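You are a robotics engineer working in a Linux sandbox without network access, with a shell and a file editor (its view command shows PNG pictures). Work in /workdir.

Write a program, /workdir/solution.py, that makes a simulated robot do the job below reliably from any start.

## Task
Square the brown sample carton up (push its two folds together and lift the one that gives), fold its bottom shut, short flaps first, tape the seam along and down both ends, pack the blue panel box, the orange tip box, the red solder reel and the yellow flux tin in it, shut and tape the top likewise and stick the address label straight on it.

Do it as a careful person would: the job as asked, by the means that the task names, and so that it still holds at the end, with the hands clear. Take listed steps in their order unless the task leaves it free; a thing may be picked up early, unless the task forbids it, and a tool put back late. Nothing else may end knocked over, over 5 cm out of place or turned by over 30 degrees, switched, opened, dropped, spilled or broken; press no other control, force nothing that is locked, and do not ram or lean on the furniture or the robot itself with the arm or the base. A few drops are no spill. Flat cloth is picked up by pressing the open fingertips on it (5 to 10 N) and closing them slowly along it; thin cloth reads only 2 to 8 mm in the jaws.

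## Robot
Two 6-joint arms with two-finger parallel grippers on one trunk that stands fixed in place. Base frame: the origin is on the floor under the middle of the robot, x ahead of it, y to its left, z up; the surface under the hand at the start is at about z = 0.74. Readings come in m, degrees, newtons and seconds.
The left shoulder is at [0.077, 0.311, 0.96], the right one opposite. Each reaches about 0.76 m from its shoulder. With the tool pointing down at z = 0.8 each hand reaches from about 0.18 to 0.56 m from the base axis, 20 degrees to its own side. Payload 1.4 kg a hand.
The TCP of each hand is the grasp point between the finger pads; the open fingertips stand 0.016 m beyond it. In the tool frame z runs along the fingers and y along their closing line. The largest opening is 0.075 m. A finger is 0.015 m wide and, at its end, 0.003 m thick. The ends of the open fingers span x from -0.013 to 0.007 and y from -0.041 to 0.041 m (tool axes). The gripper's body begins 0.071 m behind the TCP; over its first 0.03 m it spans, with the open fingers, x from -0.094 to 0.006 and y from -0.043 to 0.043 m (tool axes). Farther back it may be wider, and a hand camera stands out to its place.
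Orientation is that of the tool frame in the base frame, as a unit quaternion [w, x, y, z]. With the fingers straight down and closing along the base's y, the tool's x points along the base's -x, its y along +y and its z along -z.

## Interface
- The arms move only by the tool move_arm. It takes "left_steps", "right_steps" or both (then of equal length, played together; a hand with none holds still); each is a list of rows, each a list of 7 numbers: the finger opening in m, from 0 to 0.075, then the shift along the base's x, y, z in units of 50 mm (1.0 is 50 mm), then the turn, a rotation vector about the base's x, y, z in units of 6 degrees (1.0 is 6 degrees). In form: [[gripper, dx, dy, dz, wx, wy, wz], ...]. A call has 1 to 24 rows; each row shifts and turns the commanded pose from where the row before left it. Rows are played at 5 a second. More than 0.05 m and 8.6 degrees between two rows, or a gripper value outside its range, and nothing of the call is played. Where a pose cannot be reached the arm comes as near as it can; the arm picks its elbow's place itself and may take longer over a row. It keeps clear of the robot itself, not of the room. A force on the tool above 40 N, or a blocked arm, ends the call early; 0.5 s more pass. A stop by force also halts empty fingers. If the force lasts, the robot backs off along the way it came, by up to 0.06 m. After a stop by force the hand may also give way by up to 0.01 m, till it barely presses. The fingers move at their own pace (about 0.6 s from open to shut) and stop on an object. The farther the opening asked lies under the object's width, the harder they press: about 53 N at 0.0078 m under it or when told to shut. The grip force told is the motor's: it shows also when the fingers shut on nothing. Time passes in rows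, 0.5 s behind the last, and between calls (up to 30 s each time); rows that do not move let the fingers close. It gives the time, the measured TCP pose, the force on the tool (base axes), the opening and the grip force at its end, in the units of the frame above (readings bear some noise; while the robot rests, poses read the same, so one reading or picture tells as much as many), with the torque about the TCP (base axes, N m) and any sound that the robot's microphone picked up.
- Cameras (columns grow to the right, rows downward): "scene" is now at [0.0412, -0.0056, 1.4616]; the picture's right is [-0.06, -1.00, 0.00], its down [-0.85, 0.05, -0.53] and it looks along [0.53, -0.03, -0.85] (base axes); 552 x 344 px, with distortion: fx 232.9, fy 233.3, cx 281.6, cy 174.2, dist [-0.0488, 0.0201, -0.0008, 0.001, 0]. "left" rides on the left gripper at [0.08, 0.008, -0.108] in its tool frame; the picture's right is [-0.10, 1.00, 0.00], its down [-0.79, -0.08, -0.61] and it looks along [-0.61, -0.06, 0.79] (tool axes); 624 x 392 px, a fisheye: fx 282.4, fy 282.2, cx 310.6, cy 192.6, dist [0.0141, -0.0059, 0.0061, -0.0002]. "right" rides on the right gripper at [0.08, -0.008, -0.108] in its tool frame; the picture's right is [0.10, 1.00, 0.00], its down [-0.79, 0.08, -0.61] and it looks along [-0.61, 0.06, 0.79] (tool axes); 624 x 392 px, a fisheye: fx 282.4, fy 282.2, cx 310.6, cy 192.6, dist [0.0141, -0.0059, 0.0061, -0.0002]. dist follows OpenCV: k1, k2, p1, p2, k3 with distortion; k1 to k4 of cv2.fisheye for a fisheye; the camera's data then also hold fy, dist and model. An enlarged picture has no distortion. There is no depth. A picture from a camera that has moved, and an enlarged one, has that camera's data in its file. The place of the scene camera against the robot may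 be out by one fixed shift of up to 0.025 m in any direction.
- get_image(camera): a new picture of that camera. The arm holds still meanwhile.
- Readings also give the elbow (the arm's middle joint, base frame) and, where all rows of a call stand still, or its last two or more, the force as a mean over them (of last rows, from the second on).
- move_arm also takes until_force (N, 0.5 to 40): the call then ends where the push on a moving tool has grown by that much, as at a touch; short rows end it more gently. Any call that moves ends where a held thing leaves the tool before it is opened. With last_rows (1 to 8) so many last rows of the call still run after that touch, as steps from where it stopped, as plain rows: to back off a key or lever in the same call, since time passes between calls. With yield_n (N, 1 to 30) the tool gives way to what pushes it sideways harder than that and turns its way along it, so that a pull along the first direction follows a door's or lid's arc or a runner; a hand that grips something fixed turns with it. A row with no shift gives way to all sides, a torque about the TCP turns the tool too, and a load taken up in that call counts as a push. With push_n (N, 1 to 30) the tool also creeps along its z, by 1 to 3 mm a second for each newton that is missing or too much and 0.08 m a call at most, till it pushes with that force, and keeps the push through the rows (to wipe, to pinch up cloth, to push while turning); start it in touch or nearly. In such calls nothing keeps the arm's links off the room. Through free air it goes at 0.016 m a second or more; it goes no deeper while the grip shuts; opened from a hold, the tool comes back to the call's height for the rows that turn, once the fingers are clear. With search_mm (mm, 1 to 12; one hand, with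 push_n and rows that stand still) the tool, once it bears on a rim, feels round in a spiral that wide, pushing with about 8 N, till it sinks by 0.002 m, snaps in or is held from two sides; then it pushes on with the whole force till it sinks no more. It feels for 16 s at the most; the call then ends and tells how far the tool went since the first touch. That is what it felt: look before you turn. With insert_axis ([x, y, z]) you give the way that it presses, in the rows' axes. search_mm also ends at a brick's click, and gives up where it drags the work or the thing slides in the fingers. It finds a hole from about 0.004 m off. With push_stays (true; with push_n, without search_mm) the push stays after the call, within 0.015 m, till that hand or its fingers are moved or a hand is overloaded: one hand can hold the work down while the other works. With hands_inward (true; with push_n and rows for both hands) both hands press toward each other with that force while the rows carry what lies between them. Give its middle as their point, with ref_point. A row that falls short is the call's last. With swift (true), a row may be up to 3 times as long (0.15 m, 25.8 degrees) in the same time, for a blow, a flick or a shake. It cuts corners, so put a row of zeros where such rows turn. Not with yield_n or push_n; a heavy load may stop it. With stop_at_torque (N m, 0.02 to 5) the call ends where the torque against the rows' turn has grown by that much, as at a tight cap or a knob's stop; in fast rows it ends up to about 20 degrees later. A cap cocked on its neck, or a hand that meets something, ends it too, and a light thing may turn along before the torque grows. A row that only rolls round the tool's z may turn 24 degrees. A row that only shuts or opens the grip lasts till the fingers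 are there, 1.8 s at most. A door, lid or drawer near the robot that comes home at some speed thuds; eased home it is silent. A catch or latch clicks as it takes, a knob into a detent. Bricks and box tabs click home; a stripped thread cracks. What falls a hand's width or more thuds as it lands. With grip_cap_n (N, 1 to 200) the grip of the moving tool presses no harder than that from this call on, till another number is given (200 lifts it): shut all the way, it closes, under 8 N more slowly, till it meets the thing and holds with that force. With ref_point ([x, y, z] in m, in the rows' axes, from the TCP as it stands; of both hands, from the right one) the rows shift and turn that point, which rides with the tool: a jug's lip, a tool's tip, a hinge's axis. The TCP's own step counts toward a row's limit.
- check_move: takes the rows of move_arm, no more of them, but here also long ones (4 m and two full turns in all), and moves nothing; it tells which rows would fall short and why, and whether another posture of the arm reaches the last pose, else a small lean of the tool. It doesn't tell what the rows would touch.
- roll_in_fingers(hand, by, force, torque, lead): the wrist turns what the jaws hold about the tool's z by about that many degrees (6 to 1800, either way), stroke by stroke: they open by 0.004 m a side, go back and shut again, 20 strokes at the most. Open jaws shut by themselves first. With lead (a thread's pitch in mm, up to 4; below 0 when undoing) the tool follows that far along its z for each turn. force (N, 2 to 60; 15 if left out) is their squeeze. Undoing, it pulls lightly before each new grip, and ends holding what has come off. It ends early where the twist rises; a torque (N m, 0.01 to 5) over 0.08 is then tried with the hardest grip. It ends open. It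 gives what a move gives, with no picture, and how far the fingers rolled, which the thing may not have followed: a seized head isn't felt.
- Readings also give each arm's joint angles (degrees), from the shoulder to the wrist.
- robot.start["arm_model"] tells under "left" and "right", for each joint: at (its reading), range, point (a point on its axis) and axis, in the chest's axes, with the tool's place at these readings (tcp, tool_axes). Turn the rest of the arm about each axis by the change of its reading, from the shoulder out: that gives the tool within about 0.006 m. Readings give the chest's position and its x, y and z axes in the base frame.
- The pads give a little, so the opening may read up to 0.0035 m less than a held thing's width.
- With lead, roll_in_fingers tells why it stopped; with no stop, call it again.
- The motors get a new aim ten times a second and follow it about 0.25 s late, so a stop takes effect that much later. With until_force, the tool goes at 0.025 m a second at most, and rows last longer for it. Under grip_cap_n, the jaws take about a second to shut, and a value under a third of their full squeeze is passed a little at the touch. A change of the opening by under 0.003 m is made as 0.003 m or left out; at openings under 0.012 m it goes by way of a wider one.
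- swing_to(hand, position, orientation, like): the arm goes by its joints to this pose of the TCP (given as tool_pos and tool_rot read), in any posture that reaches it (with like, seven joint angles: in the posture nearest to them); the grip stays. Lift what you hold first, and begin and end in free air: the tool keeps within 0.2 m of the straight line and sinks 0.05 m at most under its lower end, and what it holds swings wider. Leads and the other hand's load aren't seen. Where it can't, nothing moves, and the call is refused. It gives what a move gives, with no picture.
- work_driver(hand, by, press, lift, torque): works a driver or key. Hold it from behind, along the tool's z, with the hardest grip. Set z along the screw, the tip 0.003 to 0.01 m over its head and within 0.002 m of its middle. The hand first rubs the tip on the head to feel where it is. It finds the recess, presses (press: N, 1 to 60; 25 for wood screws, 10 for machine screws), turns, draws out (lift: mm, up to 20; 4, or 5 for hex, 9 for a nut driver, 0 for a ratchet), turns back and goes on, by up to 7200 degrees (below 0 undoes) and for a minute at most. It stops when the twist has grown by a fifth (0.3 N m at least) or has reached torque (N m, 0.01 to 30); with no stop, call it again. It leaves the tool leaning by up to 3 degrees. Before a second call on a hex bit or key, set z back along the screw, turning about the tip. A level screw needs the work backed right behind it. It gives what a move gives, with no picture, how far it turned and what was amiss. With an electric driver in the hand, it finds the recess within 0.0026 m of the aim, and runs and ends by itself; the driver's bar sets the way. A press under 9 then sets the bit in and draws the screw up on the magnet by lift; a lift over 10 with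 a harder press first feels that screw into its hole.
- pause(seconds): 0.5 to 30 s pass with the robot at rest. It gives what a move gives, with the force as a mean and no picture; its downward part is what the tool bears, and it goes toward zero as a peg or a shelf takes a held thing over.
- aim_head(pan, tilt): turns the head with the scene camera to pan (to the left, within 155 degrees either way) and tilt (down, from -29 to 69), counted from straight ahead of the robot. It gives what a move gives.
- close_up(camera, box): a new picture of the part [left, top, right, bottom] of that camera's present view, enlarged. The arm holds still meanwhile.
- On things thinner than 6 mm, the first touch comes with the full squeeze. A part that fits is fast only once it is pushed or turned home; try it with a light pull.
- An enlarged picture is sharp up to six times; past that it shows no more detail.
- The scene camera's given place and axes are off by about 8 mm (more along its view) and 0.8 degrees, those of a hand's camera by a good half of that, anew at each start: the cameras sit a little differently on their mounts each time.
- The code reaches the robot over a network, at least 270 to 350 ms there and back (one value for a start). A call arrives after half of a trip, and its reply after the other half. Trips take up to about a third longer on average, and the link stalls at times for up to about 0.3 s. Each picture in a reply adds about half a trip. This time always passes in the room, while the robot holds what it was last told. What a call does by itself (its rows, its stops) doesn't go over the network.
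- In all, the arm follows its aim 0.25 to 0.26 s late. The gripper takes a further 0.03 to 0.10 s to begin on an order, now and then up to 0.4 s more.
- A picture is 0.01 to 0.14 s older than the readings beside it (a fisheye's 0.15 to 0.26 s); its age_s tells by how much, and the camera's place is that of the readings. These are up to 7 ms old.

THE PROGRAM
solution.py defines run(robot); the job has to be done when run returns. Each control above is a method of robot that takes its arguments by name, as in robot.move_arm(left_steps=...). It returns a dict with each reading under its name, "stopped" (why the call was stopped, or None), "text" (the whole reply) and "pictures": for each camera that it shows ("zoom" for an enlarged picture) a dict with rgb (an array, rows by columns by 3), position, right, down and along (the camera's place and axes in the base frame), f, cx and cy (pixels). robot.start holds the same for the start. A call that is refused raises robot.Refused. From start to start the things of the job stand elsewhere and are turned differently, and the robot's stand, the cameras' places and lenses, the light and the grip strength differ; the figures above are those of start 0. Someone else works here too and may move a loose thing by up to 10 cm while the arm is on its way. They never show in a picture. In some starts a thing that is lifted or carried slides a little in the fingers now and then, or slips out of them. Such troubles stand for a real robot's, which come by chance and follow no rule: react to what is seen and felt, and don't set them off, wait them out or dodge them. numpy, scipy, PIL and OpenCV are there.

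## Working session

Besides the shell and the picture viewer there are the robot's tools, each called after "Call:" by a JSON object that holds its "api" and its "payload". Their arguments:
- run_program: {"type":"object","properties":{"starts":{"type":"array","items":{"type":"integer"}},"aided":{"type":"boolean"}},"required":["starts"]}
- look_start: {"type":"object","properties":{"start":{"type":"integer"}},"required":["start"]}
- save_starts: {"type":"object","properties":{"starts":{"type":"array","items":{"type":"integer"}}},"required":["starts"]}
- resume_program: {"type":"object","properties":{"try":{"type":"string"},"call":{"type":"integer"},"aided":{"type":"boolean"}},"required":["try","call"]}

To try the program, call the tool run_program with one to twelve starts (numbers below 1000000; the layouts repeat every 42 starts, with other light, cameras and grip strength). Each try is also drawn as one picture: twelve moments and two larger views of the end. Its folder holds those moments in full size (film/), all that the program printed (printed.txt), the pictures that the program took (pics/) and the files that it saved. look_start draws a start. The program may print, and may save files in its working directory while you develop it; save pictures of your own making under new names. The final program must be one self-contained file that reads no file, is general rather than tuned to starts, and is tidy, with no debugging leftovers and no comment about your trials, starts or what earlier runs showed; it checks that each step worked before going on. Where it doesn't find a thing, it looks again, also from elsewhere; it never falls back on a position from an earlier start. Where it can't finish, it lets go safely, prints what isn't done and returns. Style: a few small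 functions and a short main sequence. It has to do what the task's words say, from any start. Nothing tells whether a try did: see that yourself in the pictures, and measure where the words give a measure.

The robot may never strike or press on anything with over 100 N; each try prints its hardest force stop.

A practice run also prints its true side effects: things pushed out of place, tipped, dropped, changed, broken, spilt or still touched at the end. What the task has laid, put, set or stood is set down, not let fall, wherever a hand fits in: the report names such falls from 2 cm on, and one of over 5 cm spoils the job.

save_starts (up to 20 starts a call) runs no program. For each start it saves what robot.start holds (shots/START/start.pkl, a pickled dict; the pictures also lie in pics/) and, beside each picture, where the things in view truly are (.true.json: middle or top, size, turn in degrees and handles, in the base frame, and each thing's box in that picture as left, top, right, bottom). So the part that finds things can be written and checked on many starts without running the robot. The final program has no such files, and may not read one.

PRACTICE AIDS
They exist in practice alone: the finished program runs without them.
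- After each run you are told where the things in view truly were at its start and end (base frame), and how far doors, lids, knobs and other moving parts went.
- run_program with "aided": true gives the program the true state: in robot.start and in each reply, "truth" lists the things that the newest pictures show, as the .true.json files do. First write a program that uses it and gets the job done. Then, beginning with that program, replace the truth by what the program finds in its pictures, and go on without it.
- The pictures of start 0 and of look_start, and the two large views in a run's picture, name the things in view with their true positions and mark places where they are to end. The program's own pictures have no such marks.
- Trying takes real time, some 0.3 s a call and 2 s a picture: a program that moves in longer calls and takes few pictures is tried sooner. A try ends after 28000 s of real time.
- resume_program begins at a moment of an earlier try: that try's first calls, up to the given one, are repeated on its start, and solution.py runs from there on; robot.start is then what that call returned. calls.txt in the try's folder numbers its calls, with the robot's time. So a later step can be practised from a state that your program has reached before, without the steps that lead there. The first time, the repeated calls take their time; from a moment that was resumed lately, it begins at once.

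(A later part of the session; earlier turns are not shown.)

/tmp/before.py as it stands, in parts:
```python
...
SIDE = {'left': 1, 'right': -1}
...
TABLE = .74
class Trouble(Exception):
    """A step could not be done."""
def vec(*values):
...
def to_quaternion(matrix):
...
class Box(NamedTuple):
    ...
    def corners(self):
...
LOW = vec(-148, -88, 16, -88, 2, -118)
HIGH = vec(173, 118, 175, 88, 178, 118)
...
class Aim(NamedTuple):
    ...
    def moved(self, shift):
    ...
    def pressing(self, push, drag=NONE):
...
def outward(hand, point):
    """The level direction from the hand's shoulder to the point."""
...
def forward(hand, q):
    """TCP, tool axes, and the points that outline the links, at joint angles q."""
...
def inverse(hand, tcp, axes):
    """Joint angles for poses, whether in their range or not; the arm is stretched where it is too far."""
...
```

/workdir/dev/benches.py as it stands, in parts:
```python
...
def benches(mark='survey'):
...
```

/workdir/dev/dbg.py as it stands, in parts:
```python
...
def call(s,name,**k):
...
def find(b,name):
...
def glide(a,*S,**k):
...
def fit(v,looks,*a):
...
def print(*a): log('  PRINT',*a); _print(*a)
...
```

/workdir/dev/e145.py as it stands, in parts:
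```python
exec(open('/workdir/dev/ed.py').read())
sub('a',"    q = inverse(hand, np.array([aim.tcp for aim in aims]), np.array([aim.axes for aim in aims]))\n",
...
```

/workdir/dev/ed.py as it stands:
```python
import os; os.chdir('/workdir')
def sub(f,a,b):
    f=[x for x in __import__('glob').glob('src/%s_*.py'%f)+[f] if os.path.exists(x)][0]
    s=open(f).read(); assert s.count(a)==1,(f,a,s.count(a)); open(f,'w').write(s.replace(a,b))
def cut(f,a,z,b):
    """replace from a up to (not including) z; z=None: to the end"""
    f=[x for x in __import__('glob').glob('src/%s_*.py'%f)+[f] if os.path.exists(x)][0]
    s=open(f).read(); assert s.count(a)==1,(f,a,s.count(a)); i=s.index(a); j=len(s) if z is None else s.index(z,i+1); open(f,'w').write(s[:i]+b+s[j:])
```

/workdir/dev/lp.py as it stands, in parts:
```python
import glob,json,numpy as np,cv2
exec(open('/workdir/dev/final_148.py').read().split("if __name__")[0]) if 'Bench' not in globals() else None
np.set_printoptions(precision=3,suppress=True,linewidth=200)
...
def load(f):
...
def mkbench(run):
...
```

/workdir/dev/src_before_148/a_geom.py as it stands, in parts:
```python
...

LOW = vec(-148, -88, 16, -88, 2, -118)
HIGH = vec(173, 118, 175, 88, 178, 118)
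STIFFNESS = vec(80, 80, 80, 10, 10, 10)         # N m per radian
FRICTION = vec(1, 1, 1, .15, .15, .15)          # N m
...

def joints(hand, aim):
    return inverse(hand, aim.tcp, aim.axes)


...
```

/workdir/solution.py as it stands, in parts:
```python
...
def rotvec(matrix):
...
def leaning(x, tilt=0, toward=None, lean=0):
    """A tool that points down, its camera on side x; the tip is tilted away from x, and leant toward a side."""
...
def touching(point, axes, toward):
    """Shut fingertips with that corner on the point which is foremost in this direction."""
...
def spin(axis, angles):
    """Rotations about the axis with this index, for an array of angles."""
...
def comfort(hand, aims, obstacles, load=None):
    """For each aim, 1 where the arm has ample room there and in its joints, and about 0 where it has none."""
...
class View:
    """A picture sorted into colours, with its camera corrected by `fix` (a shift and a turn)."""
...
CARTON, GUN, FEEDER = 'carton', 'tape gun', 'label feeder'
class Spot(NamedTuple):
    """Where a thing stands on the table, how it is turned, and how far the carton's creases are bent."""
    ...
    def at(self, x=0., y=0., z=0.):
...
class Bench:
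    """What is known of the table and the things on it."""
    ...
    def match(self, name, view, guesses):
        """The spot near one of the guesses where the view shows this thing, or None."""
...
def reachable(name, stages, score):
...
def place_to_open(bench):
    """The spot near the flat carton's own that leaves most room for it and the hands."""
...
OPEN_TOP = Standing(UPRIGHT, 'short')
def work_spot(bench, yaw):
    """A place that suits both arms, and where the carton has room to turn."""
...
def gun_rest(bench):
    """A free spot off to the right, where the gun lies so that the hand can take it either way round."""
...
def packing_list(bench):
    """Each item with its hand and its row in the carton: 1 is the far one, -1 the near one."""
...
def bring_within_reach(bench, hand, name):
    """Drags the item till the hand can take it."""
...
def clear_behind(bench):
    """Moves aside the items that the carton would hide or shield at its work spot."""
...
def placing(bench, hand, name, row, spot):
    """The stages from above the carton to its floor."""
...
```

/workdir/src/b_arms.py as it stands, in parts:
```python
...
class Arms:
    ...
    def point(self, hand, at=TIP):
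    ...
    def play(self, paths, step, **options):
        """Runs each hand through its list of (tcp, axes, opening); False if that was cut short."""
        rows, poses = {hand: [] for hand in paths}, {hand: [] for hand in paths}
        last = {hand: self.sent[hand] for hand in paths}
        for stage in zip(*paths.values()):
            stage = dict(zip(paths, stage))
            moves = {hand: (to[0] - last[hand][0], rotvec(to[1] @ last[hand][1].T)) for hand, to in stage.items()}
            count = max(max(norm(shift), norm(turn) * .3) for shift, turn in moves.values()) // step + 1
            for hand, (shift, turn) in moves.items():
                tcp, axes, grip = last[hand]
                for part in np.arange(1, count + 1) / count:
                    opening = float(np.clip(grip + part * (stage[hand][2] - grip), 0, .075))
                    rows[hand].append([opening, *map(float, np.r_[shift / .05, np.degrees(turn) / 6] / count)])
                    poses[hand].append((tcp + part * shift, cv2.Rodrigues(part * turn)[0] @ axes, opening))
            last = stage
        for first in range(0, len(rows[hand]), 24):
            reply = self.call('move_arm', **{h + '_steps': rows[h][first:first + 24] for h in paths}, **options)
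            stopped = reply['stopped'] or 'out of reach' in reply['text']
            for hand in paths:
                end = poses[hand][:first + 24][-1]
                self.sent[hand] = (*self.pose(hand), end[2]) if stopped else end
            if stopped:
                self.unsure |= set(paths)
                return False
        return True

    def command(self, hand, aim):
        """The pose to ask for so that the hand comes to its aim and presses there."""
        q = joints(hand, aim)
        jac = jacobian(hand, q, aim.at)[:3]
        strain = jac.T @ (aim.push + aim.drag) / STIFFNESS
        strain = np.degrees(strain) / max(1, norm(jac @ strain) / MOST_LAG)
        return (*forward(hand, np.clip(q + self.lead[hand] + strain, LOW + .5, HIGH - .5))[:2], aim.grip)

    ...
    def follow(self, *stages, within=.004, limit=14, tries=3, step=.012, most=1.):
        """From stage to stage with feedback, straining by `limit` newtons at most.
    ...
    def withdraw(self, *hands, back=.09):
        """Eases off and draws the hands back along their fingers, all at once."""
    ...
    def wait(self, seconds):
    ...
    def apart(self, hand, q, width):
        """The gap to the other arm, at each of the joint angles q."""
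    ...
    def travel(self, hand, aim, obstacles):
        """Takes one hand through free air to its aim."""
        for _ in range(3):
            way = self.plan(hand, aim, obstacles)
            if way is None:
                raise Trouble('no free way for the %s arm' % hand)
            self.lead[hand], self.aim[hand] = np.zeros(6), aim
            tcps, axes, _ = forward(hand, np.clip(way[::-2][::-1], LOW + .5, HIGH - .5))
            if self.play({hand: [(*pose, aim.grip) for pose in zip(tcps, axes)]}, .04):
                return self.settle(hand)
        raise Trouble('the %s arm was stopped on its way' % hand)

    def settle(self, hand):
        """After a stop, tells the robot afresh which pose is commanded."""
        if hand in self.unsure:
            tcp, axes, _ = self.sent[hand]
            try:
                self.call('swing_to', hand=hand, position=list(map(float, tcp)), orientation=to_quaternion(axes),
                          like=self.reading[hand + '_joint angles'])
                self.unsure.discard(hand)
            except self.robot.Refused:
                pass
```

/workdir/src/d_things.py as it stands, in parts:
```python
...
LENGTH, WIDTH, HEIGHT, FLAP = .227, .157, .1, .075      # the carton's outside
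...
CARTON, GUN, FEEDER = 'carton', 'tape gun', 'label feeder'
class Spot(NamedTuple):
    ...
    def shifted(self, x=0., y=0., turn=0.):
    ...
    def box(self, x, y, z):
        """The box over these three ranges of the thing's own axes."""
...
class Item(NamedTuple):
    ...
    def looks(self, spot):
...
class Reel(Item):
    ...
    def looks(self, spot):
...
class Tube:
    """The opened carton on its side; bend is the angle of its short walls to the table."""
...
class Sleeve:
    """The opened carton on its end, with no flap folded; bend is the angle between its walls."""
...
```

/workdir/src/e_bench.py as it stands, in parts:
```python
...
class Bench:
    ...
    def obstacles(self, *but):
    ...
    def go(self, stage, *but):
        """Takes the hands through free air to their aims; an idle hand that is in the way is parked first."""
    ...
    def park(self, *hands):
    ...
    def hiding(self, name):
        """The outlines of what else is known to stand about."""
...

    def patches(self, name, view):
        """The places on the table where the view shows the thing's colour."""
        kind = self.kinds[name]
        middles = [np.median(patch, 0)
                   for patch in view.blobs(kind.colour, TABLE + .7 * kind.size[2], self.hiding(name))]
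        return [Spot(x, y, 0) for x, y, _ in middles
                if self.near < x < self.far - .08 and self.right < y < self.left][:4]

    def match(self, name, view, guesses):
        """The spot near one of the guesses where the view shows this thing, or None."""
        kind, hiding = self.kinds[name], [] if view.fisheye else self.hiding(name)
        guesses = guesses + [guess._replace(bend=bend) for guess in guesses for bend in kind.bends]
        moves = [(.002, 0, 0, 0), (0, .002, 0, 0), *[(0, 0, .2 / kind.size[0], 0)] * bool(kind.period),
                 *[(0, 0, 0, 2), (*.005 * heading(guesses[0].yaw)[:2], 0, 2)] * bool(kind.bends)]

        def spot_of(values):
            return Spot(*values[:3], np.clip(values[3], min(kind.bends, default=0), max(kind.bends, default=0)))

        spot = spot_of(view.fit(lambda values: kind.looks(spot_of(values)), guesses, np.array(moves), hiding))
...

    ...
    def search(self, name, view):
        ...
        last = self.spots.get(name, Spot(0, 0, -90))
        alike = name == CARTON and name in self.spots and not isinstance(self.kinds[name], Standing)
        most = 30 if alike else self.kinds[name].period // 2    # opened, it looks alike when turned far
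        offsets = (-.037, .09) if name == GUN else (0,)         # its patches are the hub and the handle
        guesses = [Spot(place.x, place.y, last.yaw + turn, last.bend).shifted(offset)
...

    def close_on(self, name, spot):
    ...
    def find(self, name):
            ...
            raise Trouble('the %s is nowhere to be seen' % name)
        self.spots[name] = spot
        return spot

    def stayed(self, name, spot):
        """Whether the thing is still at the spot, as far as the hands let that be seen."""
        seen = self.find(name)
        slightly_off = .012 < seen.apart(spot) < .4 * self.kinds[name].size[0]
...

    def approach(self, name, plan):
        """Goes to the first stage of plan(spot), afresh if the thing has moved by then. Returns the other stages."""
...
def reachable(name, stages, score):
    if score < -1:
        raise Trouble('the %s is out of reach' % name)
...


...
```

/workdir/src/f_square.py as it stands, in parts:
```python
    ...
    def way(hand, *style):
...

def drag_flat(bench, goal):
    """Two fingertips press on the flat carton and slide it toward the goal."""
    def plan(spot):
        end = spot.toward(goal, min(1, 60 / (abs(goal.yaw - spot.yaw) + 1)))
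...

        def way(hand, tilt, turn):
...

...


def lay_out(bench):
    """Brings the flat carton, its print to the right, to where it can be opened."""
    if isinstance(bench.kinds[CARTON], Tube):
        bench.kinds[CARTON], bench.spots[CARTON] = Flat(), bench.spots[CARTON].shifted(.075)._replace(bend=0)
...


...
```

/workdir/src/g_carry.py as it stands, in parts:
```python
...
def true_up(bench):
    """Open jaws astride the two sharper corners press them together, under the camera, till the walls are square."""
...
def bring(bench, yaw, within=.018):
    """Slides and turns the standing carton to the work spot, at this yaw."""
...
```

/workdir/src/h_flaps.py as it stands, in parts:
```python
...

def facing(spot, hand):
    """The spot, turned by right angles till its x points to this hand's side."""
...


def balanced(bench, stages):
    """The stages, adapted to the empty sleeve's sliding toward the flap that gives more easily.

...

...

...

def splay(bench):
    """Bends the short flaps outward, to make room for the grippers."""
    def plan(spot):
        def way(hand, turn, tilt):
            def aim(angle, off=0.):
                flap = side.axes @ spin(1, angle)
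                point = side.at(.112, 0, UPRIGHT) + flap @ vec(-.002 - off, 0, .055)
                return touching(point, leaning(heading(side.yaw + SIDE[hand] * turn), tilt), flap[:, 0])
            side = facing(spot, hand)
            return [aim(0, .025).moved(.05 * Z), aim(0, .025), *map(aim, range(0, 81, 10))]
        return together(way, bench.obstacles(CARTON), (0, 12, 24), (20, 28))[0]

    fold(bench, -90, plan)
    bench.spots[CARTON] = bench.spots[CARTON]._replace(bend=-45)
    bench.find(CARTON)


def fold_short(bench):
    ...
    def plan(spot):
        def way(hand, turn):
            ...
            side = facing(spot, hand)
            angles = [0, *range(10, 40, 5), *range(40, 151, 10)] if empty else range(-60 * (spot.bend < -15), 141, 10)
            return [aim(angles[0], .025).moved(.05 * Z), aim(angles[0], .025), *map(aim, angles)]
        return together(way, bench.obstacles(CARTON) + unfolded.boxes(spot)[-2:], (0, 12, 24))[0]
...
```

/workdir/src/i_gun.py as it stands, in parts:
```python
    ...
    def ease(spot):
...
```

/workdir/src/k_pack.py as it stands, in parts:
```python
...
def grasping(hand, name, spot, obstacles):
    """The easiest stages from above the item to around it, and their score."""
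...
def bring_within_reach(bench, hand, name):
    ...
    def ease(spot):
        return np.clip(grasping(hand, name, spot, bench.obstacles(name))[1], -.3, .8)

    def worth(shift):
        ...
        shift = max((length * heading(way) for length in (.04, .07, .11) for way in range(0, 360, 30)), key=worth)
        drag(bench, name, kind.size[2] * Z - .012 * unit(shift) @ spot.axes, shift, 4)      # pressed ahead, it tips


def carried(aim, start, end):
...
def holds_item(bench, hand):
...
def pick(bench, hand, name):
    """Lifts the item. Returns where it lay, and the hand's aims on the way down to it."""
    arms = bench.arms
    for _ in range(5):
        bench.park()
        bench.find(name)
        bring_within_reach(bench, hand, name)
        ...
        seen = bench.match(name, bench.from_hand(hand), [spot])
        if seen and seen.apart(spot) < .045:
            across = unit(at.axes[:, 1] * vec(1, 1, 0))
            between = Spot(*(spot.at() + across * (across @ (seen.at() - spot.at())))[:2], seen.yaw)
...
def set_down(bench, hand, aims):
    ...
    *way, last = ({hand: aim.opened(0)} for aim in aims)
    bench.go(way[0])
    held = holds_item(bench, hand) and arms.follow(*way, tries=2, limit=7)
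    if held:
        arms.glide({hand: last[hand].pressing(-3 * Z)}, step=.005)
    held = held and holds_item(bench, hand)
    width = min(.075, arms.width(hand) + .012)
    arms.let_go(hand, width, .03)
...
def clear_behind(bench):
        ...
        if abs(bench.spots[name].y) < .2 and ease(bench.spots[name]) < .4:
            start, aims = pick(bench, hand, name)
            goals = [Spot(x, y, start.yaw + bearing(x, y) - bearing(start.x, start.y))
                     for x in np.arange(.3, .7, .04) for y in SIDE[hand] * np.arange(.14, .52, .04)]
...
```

View /workdir/view/a.png

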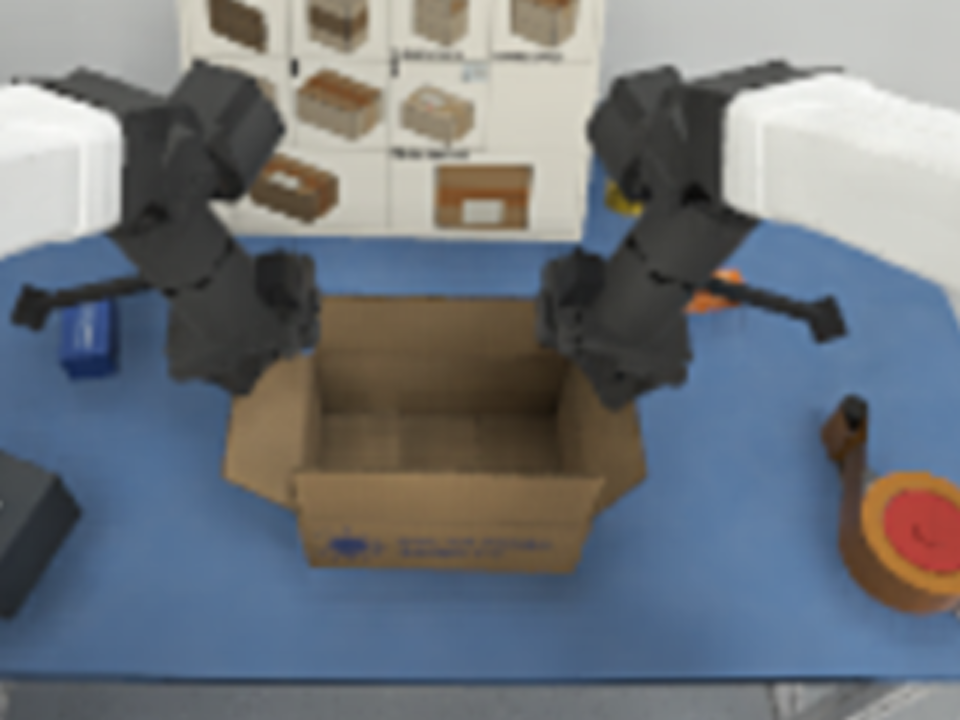

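```bash
cd /workdir && cp -r src dev/src_before_149 && python3 - <<'EOF'
exec(open('/workdir/dev/ed.py').read())
# --- elbow
sub('a',"LOW = vec(-148, -88, 16, -88, 2, -118)\n","LOW = vec(-148, -88, 26, -88, 2, -118)\n")
sub('a',"STIFFNESS = vec(","STRAIGHT = 14                                   # the stretched elbow; near this angle it may flip over\nSTIFFNESS = vec(")
sub('a','''def joints(hand, aim):''','''def in_range(q):
    """The nearest joint angles that may be asked for; bending the elbow leaves the hand's height and tilt alone."""
    lacking = np.maximum(LOW[2] + .5 - q[..., 2:3], 0)
    return np.clip(q + lacking * vec(0, -.49, 1, -.51, 0, 0), LOW + .5, HIGH - .5)


def joints(hand, aim):''')
sub('b',"forward(hand, np.clip(q + self.lead[hand] + strain, LOW + .5, HIGH - .5))","forward(hand, in_range(q + self.lead[hand] + strain))")
sub('b',"forward(hand, np.clip(way[::-2][::-1], LOW + .5, HIGH - .5))","forward(hand, in_range(way[::-2][::-1]))")
sub('b',"""        rows, poses = {hand: [] for hand in paths}, {hand: [] for hand in paths}
""","""        for hand in paths:
            if self.reading[hand + '_joint angles'][3] < STRAIGHT + 3:
                self.settle(hand)
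        rows, poses = {hand: [] for hand in paths}, {hand: [] for hand in paths}
""")
sub('b',"""                return self.settle(hand)
        raise Trouble('the %s arm was stopped on its way' % hand)
""","""                break
        else:
            raise Trouble('the %s arm was stopped on its way' % hand)
        if hand in self.unsure:
            self.settle(hand)
""")
cut('b','''    def settle(self, hand):''',None,'''    def settle(self, hand):
        """Tells the robot afresh which pose is commanded, and in which posture."""
        q = in_range(inverse(hand, *self.sent[hand][:2]))
        tcp, axes, _ = forward(hand, q)
        with suppress(self.robot.Refused):
            self.call('swing_to', hand=hand, position=tcp.tolist(), orientation=to_quaternion(axes),
                      like=np.insert(q, 2, 0).tolist())
            self.sent[hand] = tcp, axes, self.sent[hand][2]
            self.unsure.discard(hand)
''')
sub('e',"    if score < -1:","    if score < -1.4:")
# --- seeing
sub('e','''    def patches(self, name, view):''','''    def alike(self, name, view):
        """The outlines of the parts of other things that have this thing's colours and lie ahead of the camera."""
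        own = set(self.kinds[name].colour.split())
        return [solid for other, spot in self.spots.items() if other != name
                for colours, solids in self.kinds[other].looks(spot) if own & set(colours.split())
                for solid in solids if ((solid - view.origin) @ view.axes[:, 2] > .02).all()]

    def patches(self, name, view):''')
sub('e',"self.kinds[name], [] if view.fisheye else self.hiding(name)","self.kinds[name], self.alike(name, view) if view.fisheye else self.hiding(name)")
sub('e',"""        alike = name == CARTON and name in self.spots and not isinstance(self.kinds[name], Standing)
        most = 30 if alike else self.kinds[name].period // 2    # opened, it looks alike when turned far
""","""        ambiguous = name == CARTON and name in self.spots and not isinstance(self.kinds[name], Standing)
        most = 30 if ambiguous else self.kinds[name].period // 2        # turned far, it can look the same
""")
sub('e','''        """Whether the thing is still at the spot, as far as the hands let that be seen."""''','''        """Whether the thing is still at the spot. If it seems not to be, it is looked at with the hands away."""''')
sub('e',"""            self.spots[name] = spot
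        return self.spots[name].apart(spot) <= .012
""","""            self.spots[name] = spot
        elif seen.apart(spot) > .012:
            self.park()
            self.find(name)
        return self.spots[name].apart(spot) <= .012
""")
# --- flat carton first, if an item behind it has to be dragged
sub('f',"""        drag_flat(bench, goal)
    bench.kinds[CARTON], bench.spots[CARTON] = Tube(), bench.spots[CARTON].shifted(-.075)
""","""        drag_flat(bench, goal)
""")
sub('f',"""            lay_out(bench)
        open_out""","""            lay_out(bench)
            bench.kinds[CARTON], bench.spots[CARTON] = Tube(), bench.spots[CARTON].shifted(-.075)
        open_out""")
sub('k',"""            start, aims = pick(bench, hand, name)
""","""            if grasping(hand, name, bench.spots[name], bench.obstacles(name))[1] < 0:
                lay_out(bench)                          # which leaves more room to drag the item
            start, aims = pick(bench, hand, name)
""")
sub('k',"""        return np.clip(grasping(hand, name, spot, bench.obstacles(name))[1], -.3, .8)
""","""        score = grasping(hand, name, spot, bench.obstacles(name))[1]
        return min(max(score, score / 10 - .27), .8)
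""")
sub('k',"""    for _ in range(3):
        spot = bench.spots[name]
        if ease(spot) > .4:
            return
""","""    for enough in np.linspace(.4, -.25, 10):
        spot = bench.spots[name]
        if ease(spot) > enough:
            return
""")
sub('k',"""      # pressed ahead, it tips
""","""      # pressed ahead, it tips
    raise Trouble('the %s is out of reach' % name)
""")
sub('k',"""    for _ in range(5):
        bench.park()
        bench.find(name)""","""    for attempt in range(6):
        bench.park()
        bench.find(name)""")
sub('k',"""        if seen and seen.apart(spot) < .045:
            across""","""        if not seen or seen.apart(spot) > .045:
            seen = spot if attempt > 1 else None        # in the end, the scene camera alone has to do
        if seen:
            across""")
sub('k',"""    bench.go(way[0])
    held = holds_item(bench, hand) and arms.follow(*way, tries=2, limit=7)
    if held:
        arms.glide({hand: last[hand].pressing(-3 * Z)}, step=.005)
    held = held and holds_item(bench, hand)
""","""    for _ in range(3):
        bench.go(way[0])
        if not holds_item(bench, hand) or arms.follow(*way, tries=2, limit=7):
            break
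        arms.withdraw(hand)
    if holds_item(bench, hand):
        arms.glide({hand: last[hand].pressing(-3 * Z)}, step=.005)
    held = holds_item(bench, hand)
""")
# --- flaps
cut('h','def balanced(bench, stages):','def splay(bench):','''def balanced(bench, stages, sense):
    """The stages, adapted to the carton's sliding as one short flap gives more easily; sense is 1 inward, -1 outward.

    The finger at that flap goes lower, and the other one higher. As the flaps come down, both fingers follow the
    slide, so as not to slip over a flap's edge.
    """
    def seen():
        view = bench.close_on(CARTON, spot)
        return view.fit(lambda shift: [(Sleeve.colour, [near_wall + shift * Y])], [[0]], np.array([[.002]]))[0]

    spot, rim = bench.spots[CARTON], bench.kinds[CARTON].rim
    near_wall = spot.box((-LENGTH / 2, LENGTH / 2), (-WIDTH / 2, -WIDTH / 2), (0, rim)).corners()
    yield from stages[:3]
    centred, slide = seen(), 0
    for stage in stages[3:]:
        lever = np.clip((stage['left'].point[2] - TABLE - rim) / .05, 0, 1)
        slide = seen() - centred if lever > 0 else slide
        low = sense * np.clip(slide, -.01, .01) * lever
        yield {hand: aim.moved((1 - lever) * slide * Y - (1.5 * SIDE[hand] * low + .5 * abs(low)) * Z)
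               for hand, aim in stage.items()}


def fold(bench, yaw, plan, sense=0):
    """Folds two opposite flaps at once, so that the carton stays put, and holds them till their creases have set."""
    arms = bench.arms
    for _ in range(3):
        if isinstance(bench.kinds[CARTON], Sleeve):     # pushed at its ends, it folds flat unless it is square
            bring(bench, yaw, .05)
            true_up(bench)
        else:
            bring(bench, yaw, .018 if bench.spots[CARTON].bend > SPLAYED else .08)
        stages = bench.approach(CARTON, plan)
        done = all(arms.follow(stage, within=.006, tries=4, limit=16, most=.03)
                   for stage in (balanced(bench, stages, sense) if sense else stages))
        done = done and arms.follow(dict(arms.aim), limit=11, most=.022)
        arms.wait(20 if done else .5)
        arms.withdraw(*SIDE, back=.14)
        if done:
            return
        bench.find(CARTON)
    raise Trouble('the flaps do not fold')


''')
sub('h',"def facing(spot, hand):","SPLAYED = -25                                           # flaps that lean out farther hinder a pinch on their walls\n\n\ndef facing(spot, hand):")
sub('h',"flap @ vec(-.002 - off, 0, .055)","flap @ vec(-.002 - off, 0, .052)")
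sub('h',"*map(aim, range(0, 81, 10))]","*map(aim, [0, *range(10, 40, 5), *range(40, 81, 10)])]")
sub('h',"""    fold(bench, -90, plan)
    bench.spots[CARTON] = bench.spots[CARTON]._replace(bend=-45)
    bench.find(CARTON)
""","""    fold(bench, -90, plan, -1)
    bench.spots[CARTON] = bench.spots[CARTON]._replace(bend=-45)
    if bench.find(CARTON).bend > SPLAYED:               # one finger has slipped off, and the other pushed the carton
        bring(bench, -90)
""")
sub('h',"""            angles = [0, *range(10, 40, 5), *range(40, 151, 10)] if empty else range(-60 * (spot.bend < -15), 141, 10)
""","""            angles = [*range(0 if empty else -60, 1, 10), *range(10, 40, 5), *range(40, 151 if empty else 141, 10)]
""")
sub('h',"        fold(bench, -90, plan)\n","        fold(bench, -90, plan, 1)\n")
EOF
awk 'length>120 {print FILENAME":"FNR":"$0}' src/*.py; dev/mk; sed -n 120,220p dev/dbg.py; cat dev/s2
```

```text
06:38:27
    if m.min()/14<=c[i]+1e-6: return '%s[%d] %.2f J%d=%.0f'%(hand[0],i,c[i],m.argmin()+1,q[m.argmin()])
    best=min(obstacles+TRUNK,key=lambda box: comfort(hand,[aim],[box],load)[0]+1e-6*(box is not TRUNK[0])); tool=hand_balls(aim.grip)
    if load is not None: tool=np.vstack([tool,load])
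    B=arm_balls(hand,q,tool); g=best.gap(B); k=int((g+np.r_[np.full(13,-.03),-np.minimum(.2*(TIP[2]-tool[:,2]),.022)]).argmin())
    return '%s[%d] %.2f %s gap %d to %s'%(hand[0],i,c[i],'link%d'%k if k<13 else 'tool%s'%mm(tool[k-13,:3]),g[k]*1000,mm(best.middle))
_glide=Arms.glide
def glide(a,*S,**k):
    if D.split and len(S)>1: return all([glide(a,s,**k) for s in S])
    r=_glide(a,*S,**k); s=S[-1]
    if D.verbose>1: D.b.close(D.b.spots[CARTON].at(z=.08),.2)
    if D.verbose:
        o=['#%d'%D.n]
        for h in s: o+=[h[0].upper(),mm(a.point(h,s[h].at)-s[h].point),np.round(a.reading[h+'_ft_force']).astype(int),'w%d'%(a.width(h)*1000)]
        for h in s if D.joints else (): o+=['q',np.round(joints(h,s[h])).astype(int),np.round(np.delete(a.reading[h+'_joint angles'],2)).astype(int),'lead',np.round(a.lead[h],1)]
        if D.verbose>1: o+=[mm(D.fresh.get('C',{}).get('centre',[0,0])[:2]),D.fresh.get('C',{}).get('yaw'),D.fresh.get('C',{}).get('tilt')]+[''.join(w[0] for w in k.split()[1:])+'=%d'%t['now'] for k,t in sorted(D.fresh.items()) if 'now' in t and abs(t['now'])>1.5]
        if D.zs: o+=['%s=%d'%(''.join(w[0] for w in k.split()),round(t['centre'][2]*1000-740)) for k,t in sorted(D.fresh.items()) if k.startswith('C ') and 'centre' in t]
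        log(*o)
    return r
Arms.glide=glide; D.verbose=0; D.joints=0; D.split=0; D.zs=0
def overlay(view,looks,name):
    im=view.picture['rgb'][...,::-1].copy()
    for c,solids in looks:
        for s in solids: cv2.polylines(im,[cv2.convexHull(view.project(s).astype(np.int32))],True,(0,255,0),1)
    cv2.imwrite(name,im)
_fit=View.fit
def fit(v,looks,*a):
    r=_fit(v,looks,*a)
    if 'roller_error' in looks.__qualname__: overlay(v,looks(r),'ov%d.png'%D.n); log('   roller',mm(r[:2]),r[2])
    return r
View.fit=fit
def flip(b): b.spots[CARTON]=b.spots[CARTON].shifted(turn=-180)
def shot(b,half=.13): b.close(b.spots[CARTON].at(z=.12),half); cv2.imwrite('shot%d.png'%D.n,b.detail.picture['rgb'][...,::-1])
_unmark=unmark
def unmark(blob,robot=None):
    b=_unmark(blob,robot); b.__dict__.pop('misfit',0)
    b.kinds.update({k:v for k,v in ITEMS.items()})
    if not hasattr(b,'far'): b.far=b.back+.21
    if robot and not hasattr(b,'drawings'):
        b.arms.reading={**b.arms.reading,**robot.start}; b.kinds[GUN]=Gun(); b.gun_rest=b.spots.get(GUN)
        b.drawings=[1.2*p-.2*p.mean(0) for p in b.wide().blobs('card tape orange',TABLE,[Spot(b.back-.5,0,0).block(1,2,0).corners()])]
    if robot and not hasattr(b,'tables'):
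        b.tables={'scene':b.table,**{h:table_colour(robot.get_image(camera=h)['pictures'][h]) for h in SIDE}}; D.n+=2
    return b
_m2=Bench.match
def m2(b,name,view,g):
    s=_m2(b,name,view,g)
    if view.fisheye:
        overlay(view,b.kinds[name].looks(s or g[0]),'ov%d.png'%D.n)
        if s: log('   hand sees',name.split()[0],mm(s.at()-g[0].at())[:2],'%.0f'%(s.yaw-g[0].yaw))
    return s
Bench.match=m2
_lic=lies_in_carton
def lies_in_carton(b,h,name):
    r=_lic(b,h,name); t=D.fresh.get(name); sp=b.spots[CARTON]
    log('   in carton',name.split()[0],r,*([mm((vec(*t['centre'])-sp.at())@sp.axes),'yaw %.0f'%wrap(t['yaw']-sp.yaw,180),'tilt',t.get('tilt')] if t else [])); return r
_taped=taped
def taped(b):
    r=_taped(b); sp=b.spots[CARTON]; v=b.detail
    log('   taped',r,[int(100*min(norm(v.hue_at([on_top(b,sp,x,y)])-v.hue_at([on_top(b,sp,x,s) for s in(-.05,.05)])) for y in(-.011,.011))) for x in np.linspace(-.1,.1,11)]); return r
_g2=Arms.glide
def g2(a,*S,**k):
    n=len(a.sounds); r=_g2(a,*S,**k)
    if D.roll and 'right' in S[-1]:
        aim=S[-1]['right']; sp=D.b.spots[CARTON]; o=on_top(D.b,sp); A=sp.axes; x=[]
        if D.roll>1:
            D.b.close(sp.at(.1,0,D.b.kinds[CARTON].rim),.09); cv2.imwrite('r%d.png'%D.n,D.b.detail.picture['rgb'][...,::-1]); c=carton_truth(D.b); g=D.fresh.get('red tape gun')
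            x=['C',mm((c.at()-sp.at())@A)[:2] if c else '','G',mm((vec(*g['centre'])-o)@A) if g else '']
        log('#%d'%D.n,'aim',mm((aim.point-o)@A),'at',mm((a.point('right',aim.at)-o)@A),'F',np.round(vec(*a.reading['right_ft_force'])@A).astype(int),a.sounds[n:].replace('heard: ',''),*x)
    return r
Arms.glide=g2; D.roll=0; D.rollv=0
_rt=roll_tape
def roll_tape(b,s):
    D.roll=D.rollv
    try: return _rt(b,s)
    finally: D.roll=0
_print=print
def print(*a): log('  PRINT',*a); _print(*a)
_hs=gun_seen
def gun_seen(b,s,h):
    r=_hs(b,s,h); log('   handle seen',mm((r.at()-s.at())@s.axes)[:2]); return r
_stay=Bench.stayed
def stayed(b,n,s):
    r=_stay(b,n,s)
    if b.spots[n] is s: log('   PRINT kept old spot',n,'%.3f'%b.misfit(n,s))
    elif not r: log('   moved',n,mm(b.spots[n].apart(s)),'%.3f'%b.misfit(n,s))
    return r
Bench.stayed=stayed
_sc=scooping
def scooping(b,f):
    r=_sc(b,f)
    if f is not b.spots[FEEDER]: return r
    pass; a=r[0][2]['left'].axes; log('   scoop %.2f'%r[1],'slope %.0f'%np.degrees(np.arccos(abs(a[2,1]))),np.round(r[2].axes[:,(0,2)].T,1)[:,:2].ravel()); return r
_hl=label_in_hand
def label_in_hand(b,h):
    r=_hl(b,h); t=D.fresh.get('address label',{}); cv2.imwrite('label%d.png'%D.n,b.detail.picture['rgb'][...,::-1])
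    log('   label skew in hand',r and (np.round(np.degrees(rotvec(h.axes@r.axes.T))[2],1),mm((h.tcp+h.axes@TIP)-(r.tcp+r.axes@TIP))[1]),t.get('centre'),t.get('yaw',0)+135,t.get('tilt')); return r
_ffg=find_fallen_gun
def find_fallen_gun(b):
    _ffg(b); t=D.fresh.get('red tape gun',{}); log('   PRINT fallen gun',b.kinds[GUN],b.spots[GUN],t.get('centre'),t.get('yaw'),t.get('tilt'))
    cv2.imwrite('gun%d.png'%D.n,b.detail.picture['rgb'][...,::-1])
_sh=shear
#!/bin/bash
# s2 <run prefix>: last mark, warnings, end of failed logs
cd /workdir; for d in $(ls -d runs/$1* | sort -V); do echo "--- ${d#runs/} $(grep '^==' $d/log.txt | tail -1 | awk '{print $2,$4,$5}') $(grep 'label skew [-0-9]' $d/log.txt | tail -1| sed -E 's/ +/ /g')"; grep -E '^  ! |PRINT|Trouble|Error|Refused|taped False|in carton.*False|moved' $d/log.txt | grep -v -E "heard: [a-z, ]*'\]$" | sed -E 's/ +/ /g; s/move_arm //; s/stopped in row [0-9]+ //; s/the force on the tool passed its limit at//' | cut -c1-115 | head -${2:-7}; done
```

```bash
cd /workdir && sed -i 's#dev/final_148.py#solution.py#' dev/lp.py && python3 - <<'EOF'
exec(open('/workdir/dev/lp.py').read())
b,P=mkbench('148_start108'); n='orange tip box'
b.spots[GUN]=Spot(.406+.004,-.469+.008,73); b.spots[CARTON]=Spot(.372,-.038,-91,-43); b.kinds[CARTON]=OPEN_TOP
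for c in (564,574,584):
    v=View(load(P[c]),b.tables['right'])
    for g in (Spot(.258,-.468,9),Spot(.272,-.458,9),Spot(.287,-.468,9)):
        s=b.match(n,v,[g]); print(s and np.round(s,3)[:3],s and round(s.apart(g),3),end=' ')
    print()
q=vec(10,70,13.8,50,90,0); print(forward('left',q)[0],forward('left',in_range(q))[0],rotvec(forward('left',q)[1]@forward('left',in_range(q))[1].T))
EOF
cat dev/sleeve_set.py | head -30
cat > dev/st_pack.py <<'EOF'
exec(open('/workdir/dev/benches.py').read())
import sys,copy,time
log=lambda *a:None
trace=[]
def drag(bench,name,top,shift,press):
    spot=bench.spots[name]
    def way(hand, lean, turn, nearer):
        out = outward(hand, spot.at())
        aim = touching(spot.at(*top) - nearer * out, leaning(spin(2, turn) @ -out, 0, out, lean), -Z)
        return [aim.moved(.05 * Z), aim.moved(.012 * Z), aim, aim.moved(shift), aim.moved(shift + .05 * Z)]
    S,sc=_either(way,bench.obstacles(name),(15, 30, 41), (0, 45, -45, 80, -80), (0, .01, .02))
    trace.append('%s%.2f(%d,%d)'%(list(S[0])[0][0],sc,*mm(shift)[:2])); reachable(name,S,sc)
    bench.spots[name]=spot._replace(x=spot.x+.9*shift[0],y=spot.y+.9*shift[1])
def lay_out(b):
    b.spots[CARTON]=place_to_open(b); trace.append('lay(%.2f)'%b.spots[CARTON].x)
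def pick(b,hand,name):
    trace.append(name.split()[0]+'(%.2f,%.2f)'%b.spots[name][:2]); bring_within_reach(b,hand,name); spot=b.spots.pop(name)
    S,sc=grasping(hand,name,spot,b.obstacles(name)); trace.append('g%.2f'%sc); return spot,[s[hand] for s in S]
def set_down(b,hand,aims):
    trace.append('put%.2f'%comfort(hand,aims,b.obstacles()).min())
Bench.park=lambda b,*a:None; Bench.find=lambda b,n:b.spots[n]
seen=set()
for n,b in benches():
    if n%42 in seen or n%2!=int(sys.argv[1]): continue
    seen.add(n%42); trace.clear()
    try:
        b.spots[GUN]=gun_rest(b); clear_behind(b); trace.append('|')
        b.kinds[CARTON]=OPEN_TOP; b.spots[CARTON]=work_spot(b,-90)._replace(bend=-43)
        for name,hand,row in packing_list(b):
            k=len(trace); pick(b,hand,name)
            if len(trace)==k+2 and float(trace[-1][1:])>.4: del trace[k:]
            aims=placing(b,hand,name,row,b.spots[CARTON]); j=min(joints(hand,a)[2] for a in aims)
            if j<30: trace.append('J3=%d'%j)
    except Trouble as t: trace.append('TROUBLE %s'%t)
    P(n,*trace,flush=True)
EOF
time (python3 dev/st_pack.py 0 > /tmp/a0.txt & python3 dev/st_pack.py 1 > /tmp/a1.txt; wait); sort -n /tmp/a0.txt /tmp/a1.txt | cut -c1-260
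```

```text
[ 0.3   -0.481  9.   ] 0.044 [ 0.3   -0.482  8.   ] 0.038 [ 0.3   -0.481  9.   ] 0.018 
[ 0.305 -0.48   9.   ] 0.049 [ 0.302 -0.481  8.   ] 0.04 [ 0.305 -0.48   9.   ] 0.022 
[ 0.303 -0.481  8.5  ] 0.047 [ 0.303 -0.481  8.5  ] 0.039 [ 0.302 -0.481  8.5  ] 0.021 
[0.698 0.187 0.938] [0.695 0.188 0.937] [0. 0. 0.]
exec(open('/workdir/dev/lib.py').read())
import re,glob,json
from PIL import Image
def load(f):
    p=json.load(open(f[:-4]+'.json')); p={k:np.array(v) if isinstance(v,list) else v for k,v in p.items()}; p['rgb']=np.array(Image.open(f).convert('RGB')); return p
def zooms(R):
    calls=[l.split() for l in open(R+'/calls.txt') if l[0].isdigit()]
    return dict(zip([int(c[0]) for c in calls if c[-1]=='close_up'],sorted(glob.glob(R+'/pics/*zoom.png'),key=lambda f:int(f.split('/')[-1].split('_')[0]))))
def bench_of(R,m): return unmark(pickle.load(open(R+'/state.pkl','rb'))[m][1])
def sleeves(pat):
  for R in sorted(sum((glob.glob('/workdir/runs/'+p) for p in pat),[])):
    L=open(R+'/log.txt').read()
    if '== survey' not in L or '== square' not in L: continue
    Zs=zooms(R); b=bench_of(R,'square')
    for l in L.split('== square')[1].split('== short')[0].split('\n'):
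        m=re.match(r'#(\d+) t=\d+ find carton \((.*?)\) m\S+ err (\S+) tilt 90 (.*)',l)
        if not m or re.search(r'bf=-?(\d\d|[4-9])',m[4]) or ' lw=' not in ' '+m[4]: continue
        s=Spot(*map(float,m[2].split(','))); e=list(map(float,m[3].split(','))); lw=float(re.search(r'lw=(\d+)',m[4])[1])+.5
        yield R,b,Zs[int(m[1])],s,Spot(s.x-e[0]/1000,s.y-e[1]/1000,s.yaw-e[2],lw)
0 blue(0.60,0.13) g0.91 put1.00 | orange(0.67,-0.42) r0.94(-40,0) g0.82
1 |
2 |
3 | orange(0.68,-0.37) r0.93(-70,0) g0.85
4 | orange(0.67,-0.50) r0.88(-20,35) g0.91
5 |
6 | orange(0.65,-0.39) r0.94(-35,-20) g0.97
7 blue(0.61,-0.02) g0.82 put1.00 |
8 |
9 blue(0.59,0.06) g0.91 put1.00 |
10 blue(0.64,-0.01) r0.91(0,-40) r0.94(0,40) r0.91(0,-40) r0.94(0,40) g0.21 put0.96 |
11 | blue(0.46,0.40) l1.00(-20,35) g0.93 orange(0.64,-0.52) r0.91(-35,20) g0.65
12 |
13 |
14 |
15 blue(0.55,0.07) l0.97(35,61) g0.82 put0.92 |
16 |
17 |
18 blue(0.54,0.19) g0.97 put1.00 red(0.60,-0.02) g0.94 put1.00 |
19 |
20 lay(0.41) orange(0.63,-0.15) r0.94(-35,-20) g0.90 put1.00 | yellow(0.75,-0.25) r0.41(-70,0) g0.91
21 lay(0.42) blue(0.64,-0.08) r0.94(-35,61) g0.85 put1.00 |
22 |
23 lay(0.41) blue(0.68,-0.09) r0.88(-95,55) g0.82 put1.00 |
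24 | orange(0.26,-0.42) r0.94(0,-40) g1.00
25 lay(0.41) blue(0.68,-0.10) r0.88(-95,55) r0.94(0,110) g0.62 put0.80 |
26 lay(0.41) blue(0.69,0.14) l0.91(-35,-61) g0.85 put0.95 | orange(0.71,-0.49) r0.76(-70,0) g0.88
27 red(0.56,0.06) g1.00 put1.00 |
28 lay(0.41) blue(0.60,-0.02) g0.82 put1.00 |
29 |
30 |
31 |
32 red(0.50,0.18) g0.97 put1.00 orange(0.50,-0.14) g1.00 put1.00 |
33 |
34 |
35 yellow(0.39,-0.19) g1.00 put0.94 | blue(0.71,0.24) l0.88(-20,35) g0.82
36 blue(0.48,0.10) g1.00 put1.00 |
37 |
38 | orange(0.63,-0.43) r0.97(-40,0) g0.91
39 yellow(0.58,-0.13) g1.00 put1.00 |
40 yellow(0.55,-0.10) g1.00 put1.00 |
41 blue(0.63,0.10) g0.82 put1.00 |
real	2m20.770s
user	4m26.379s
sys	0m1.591s
```

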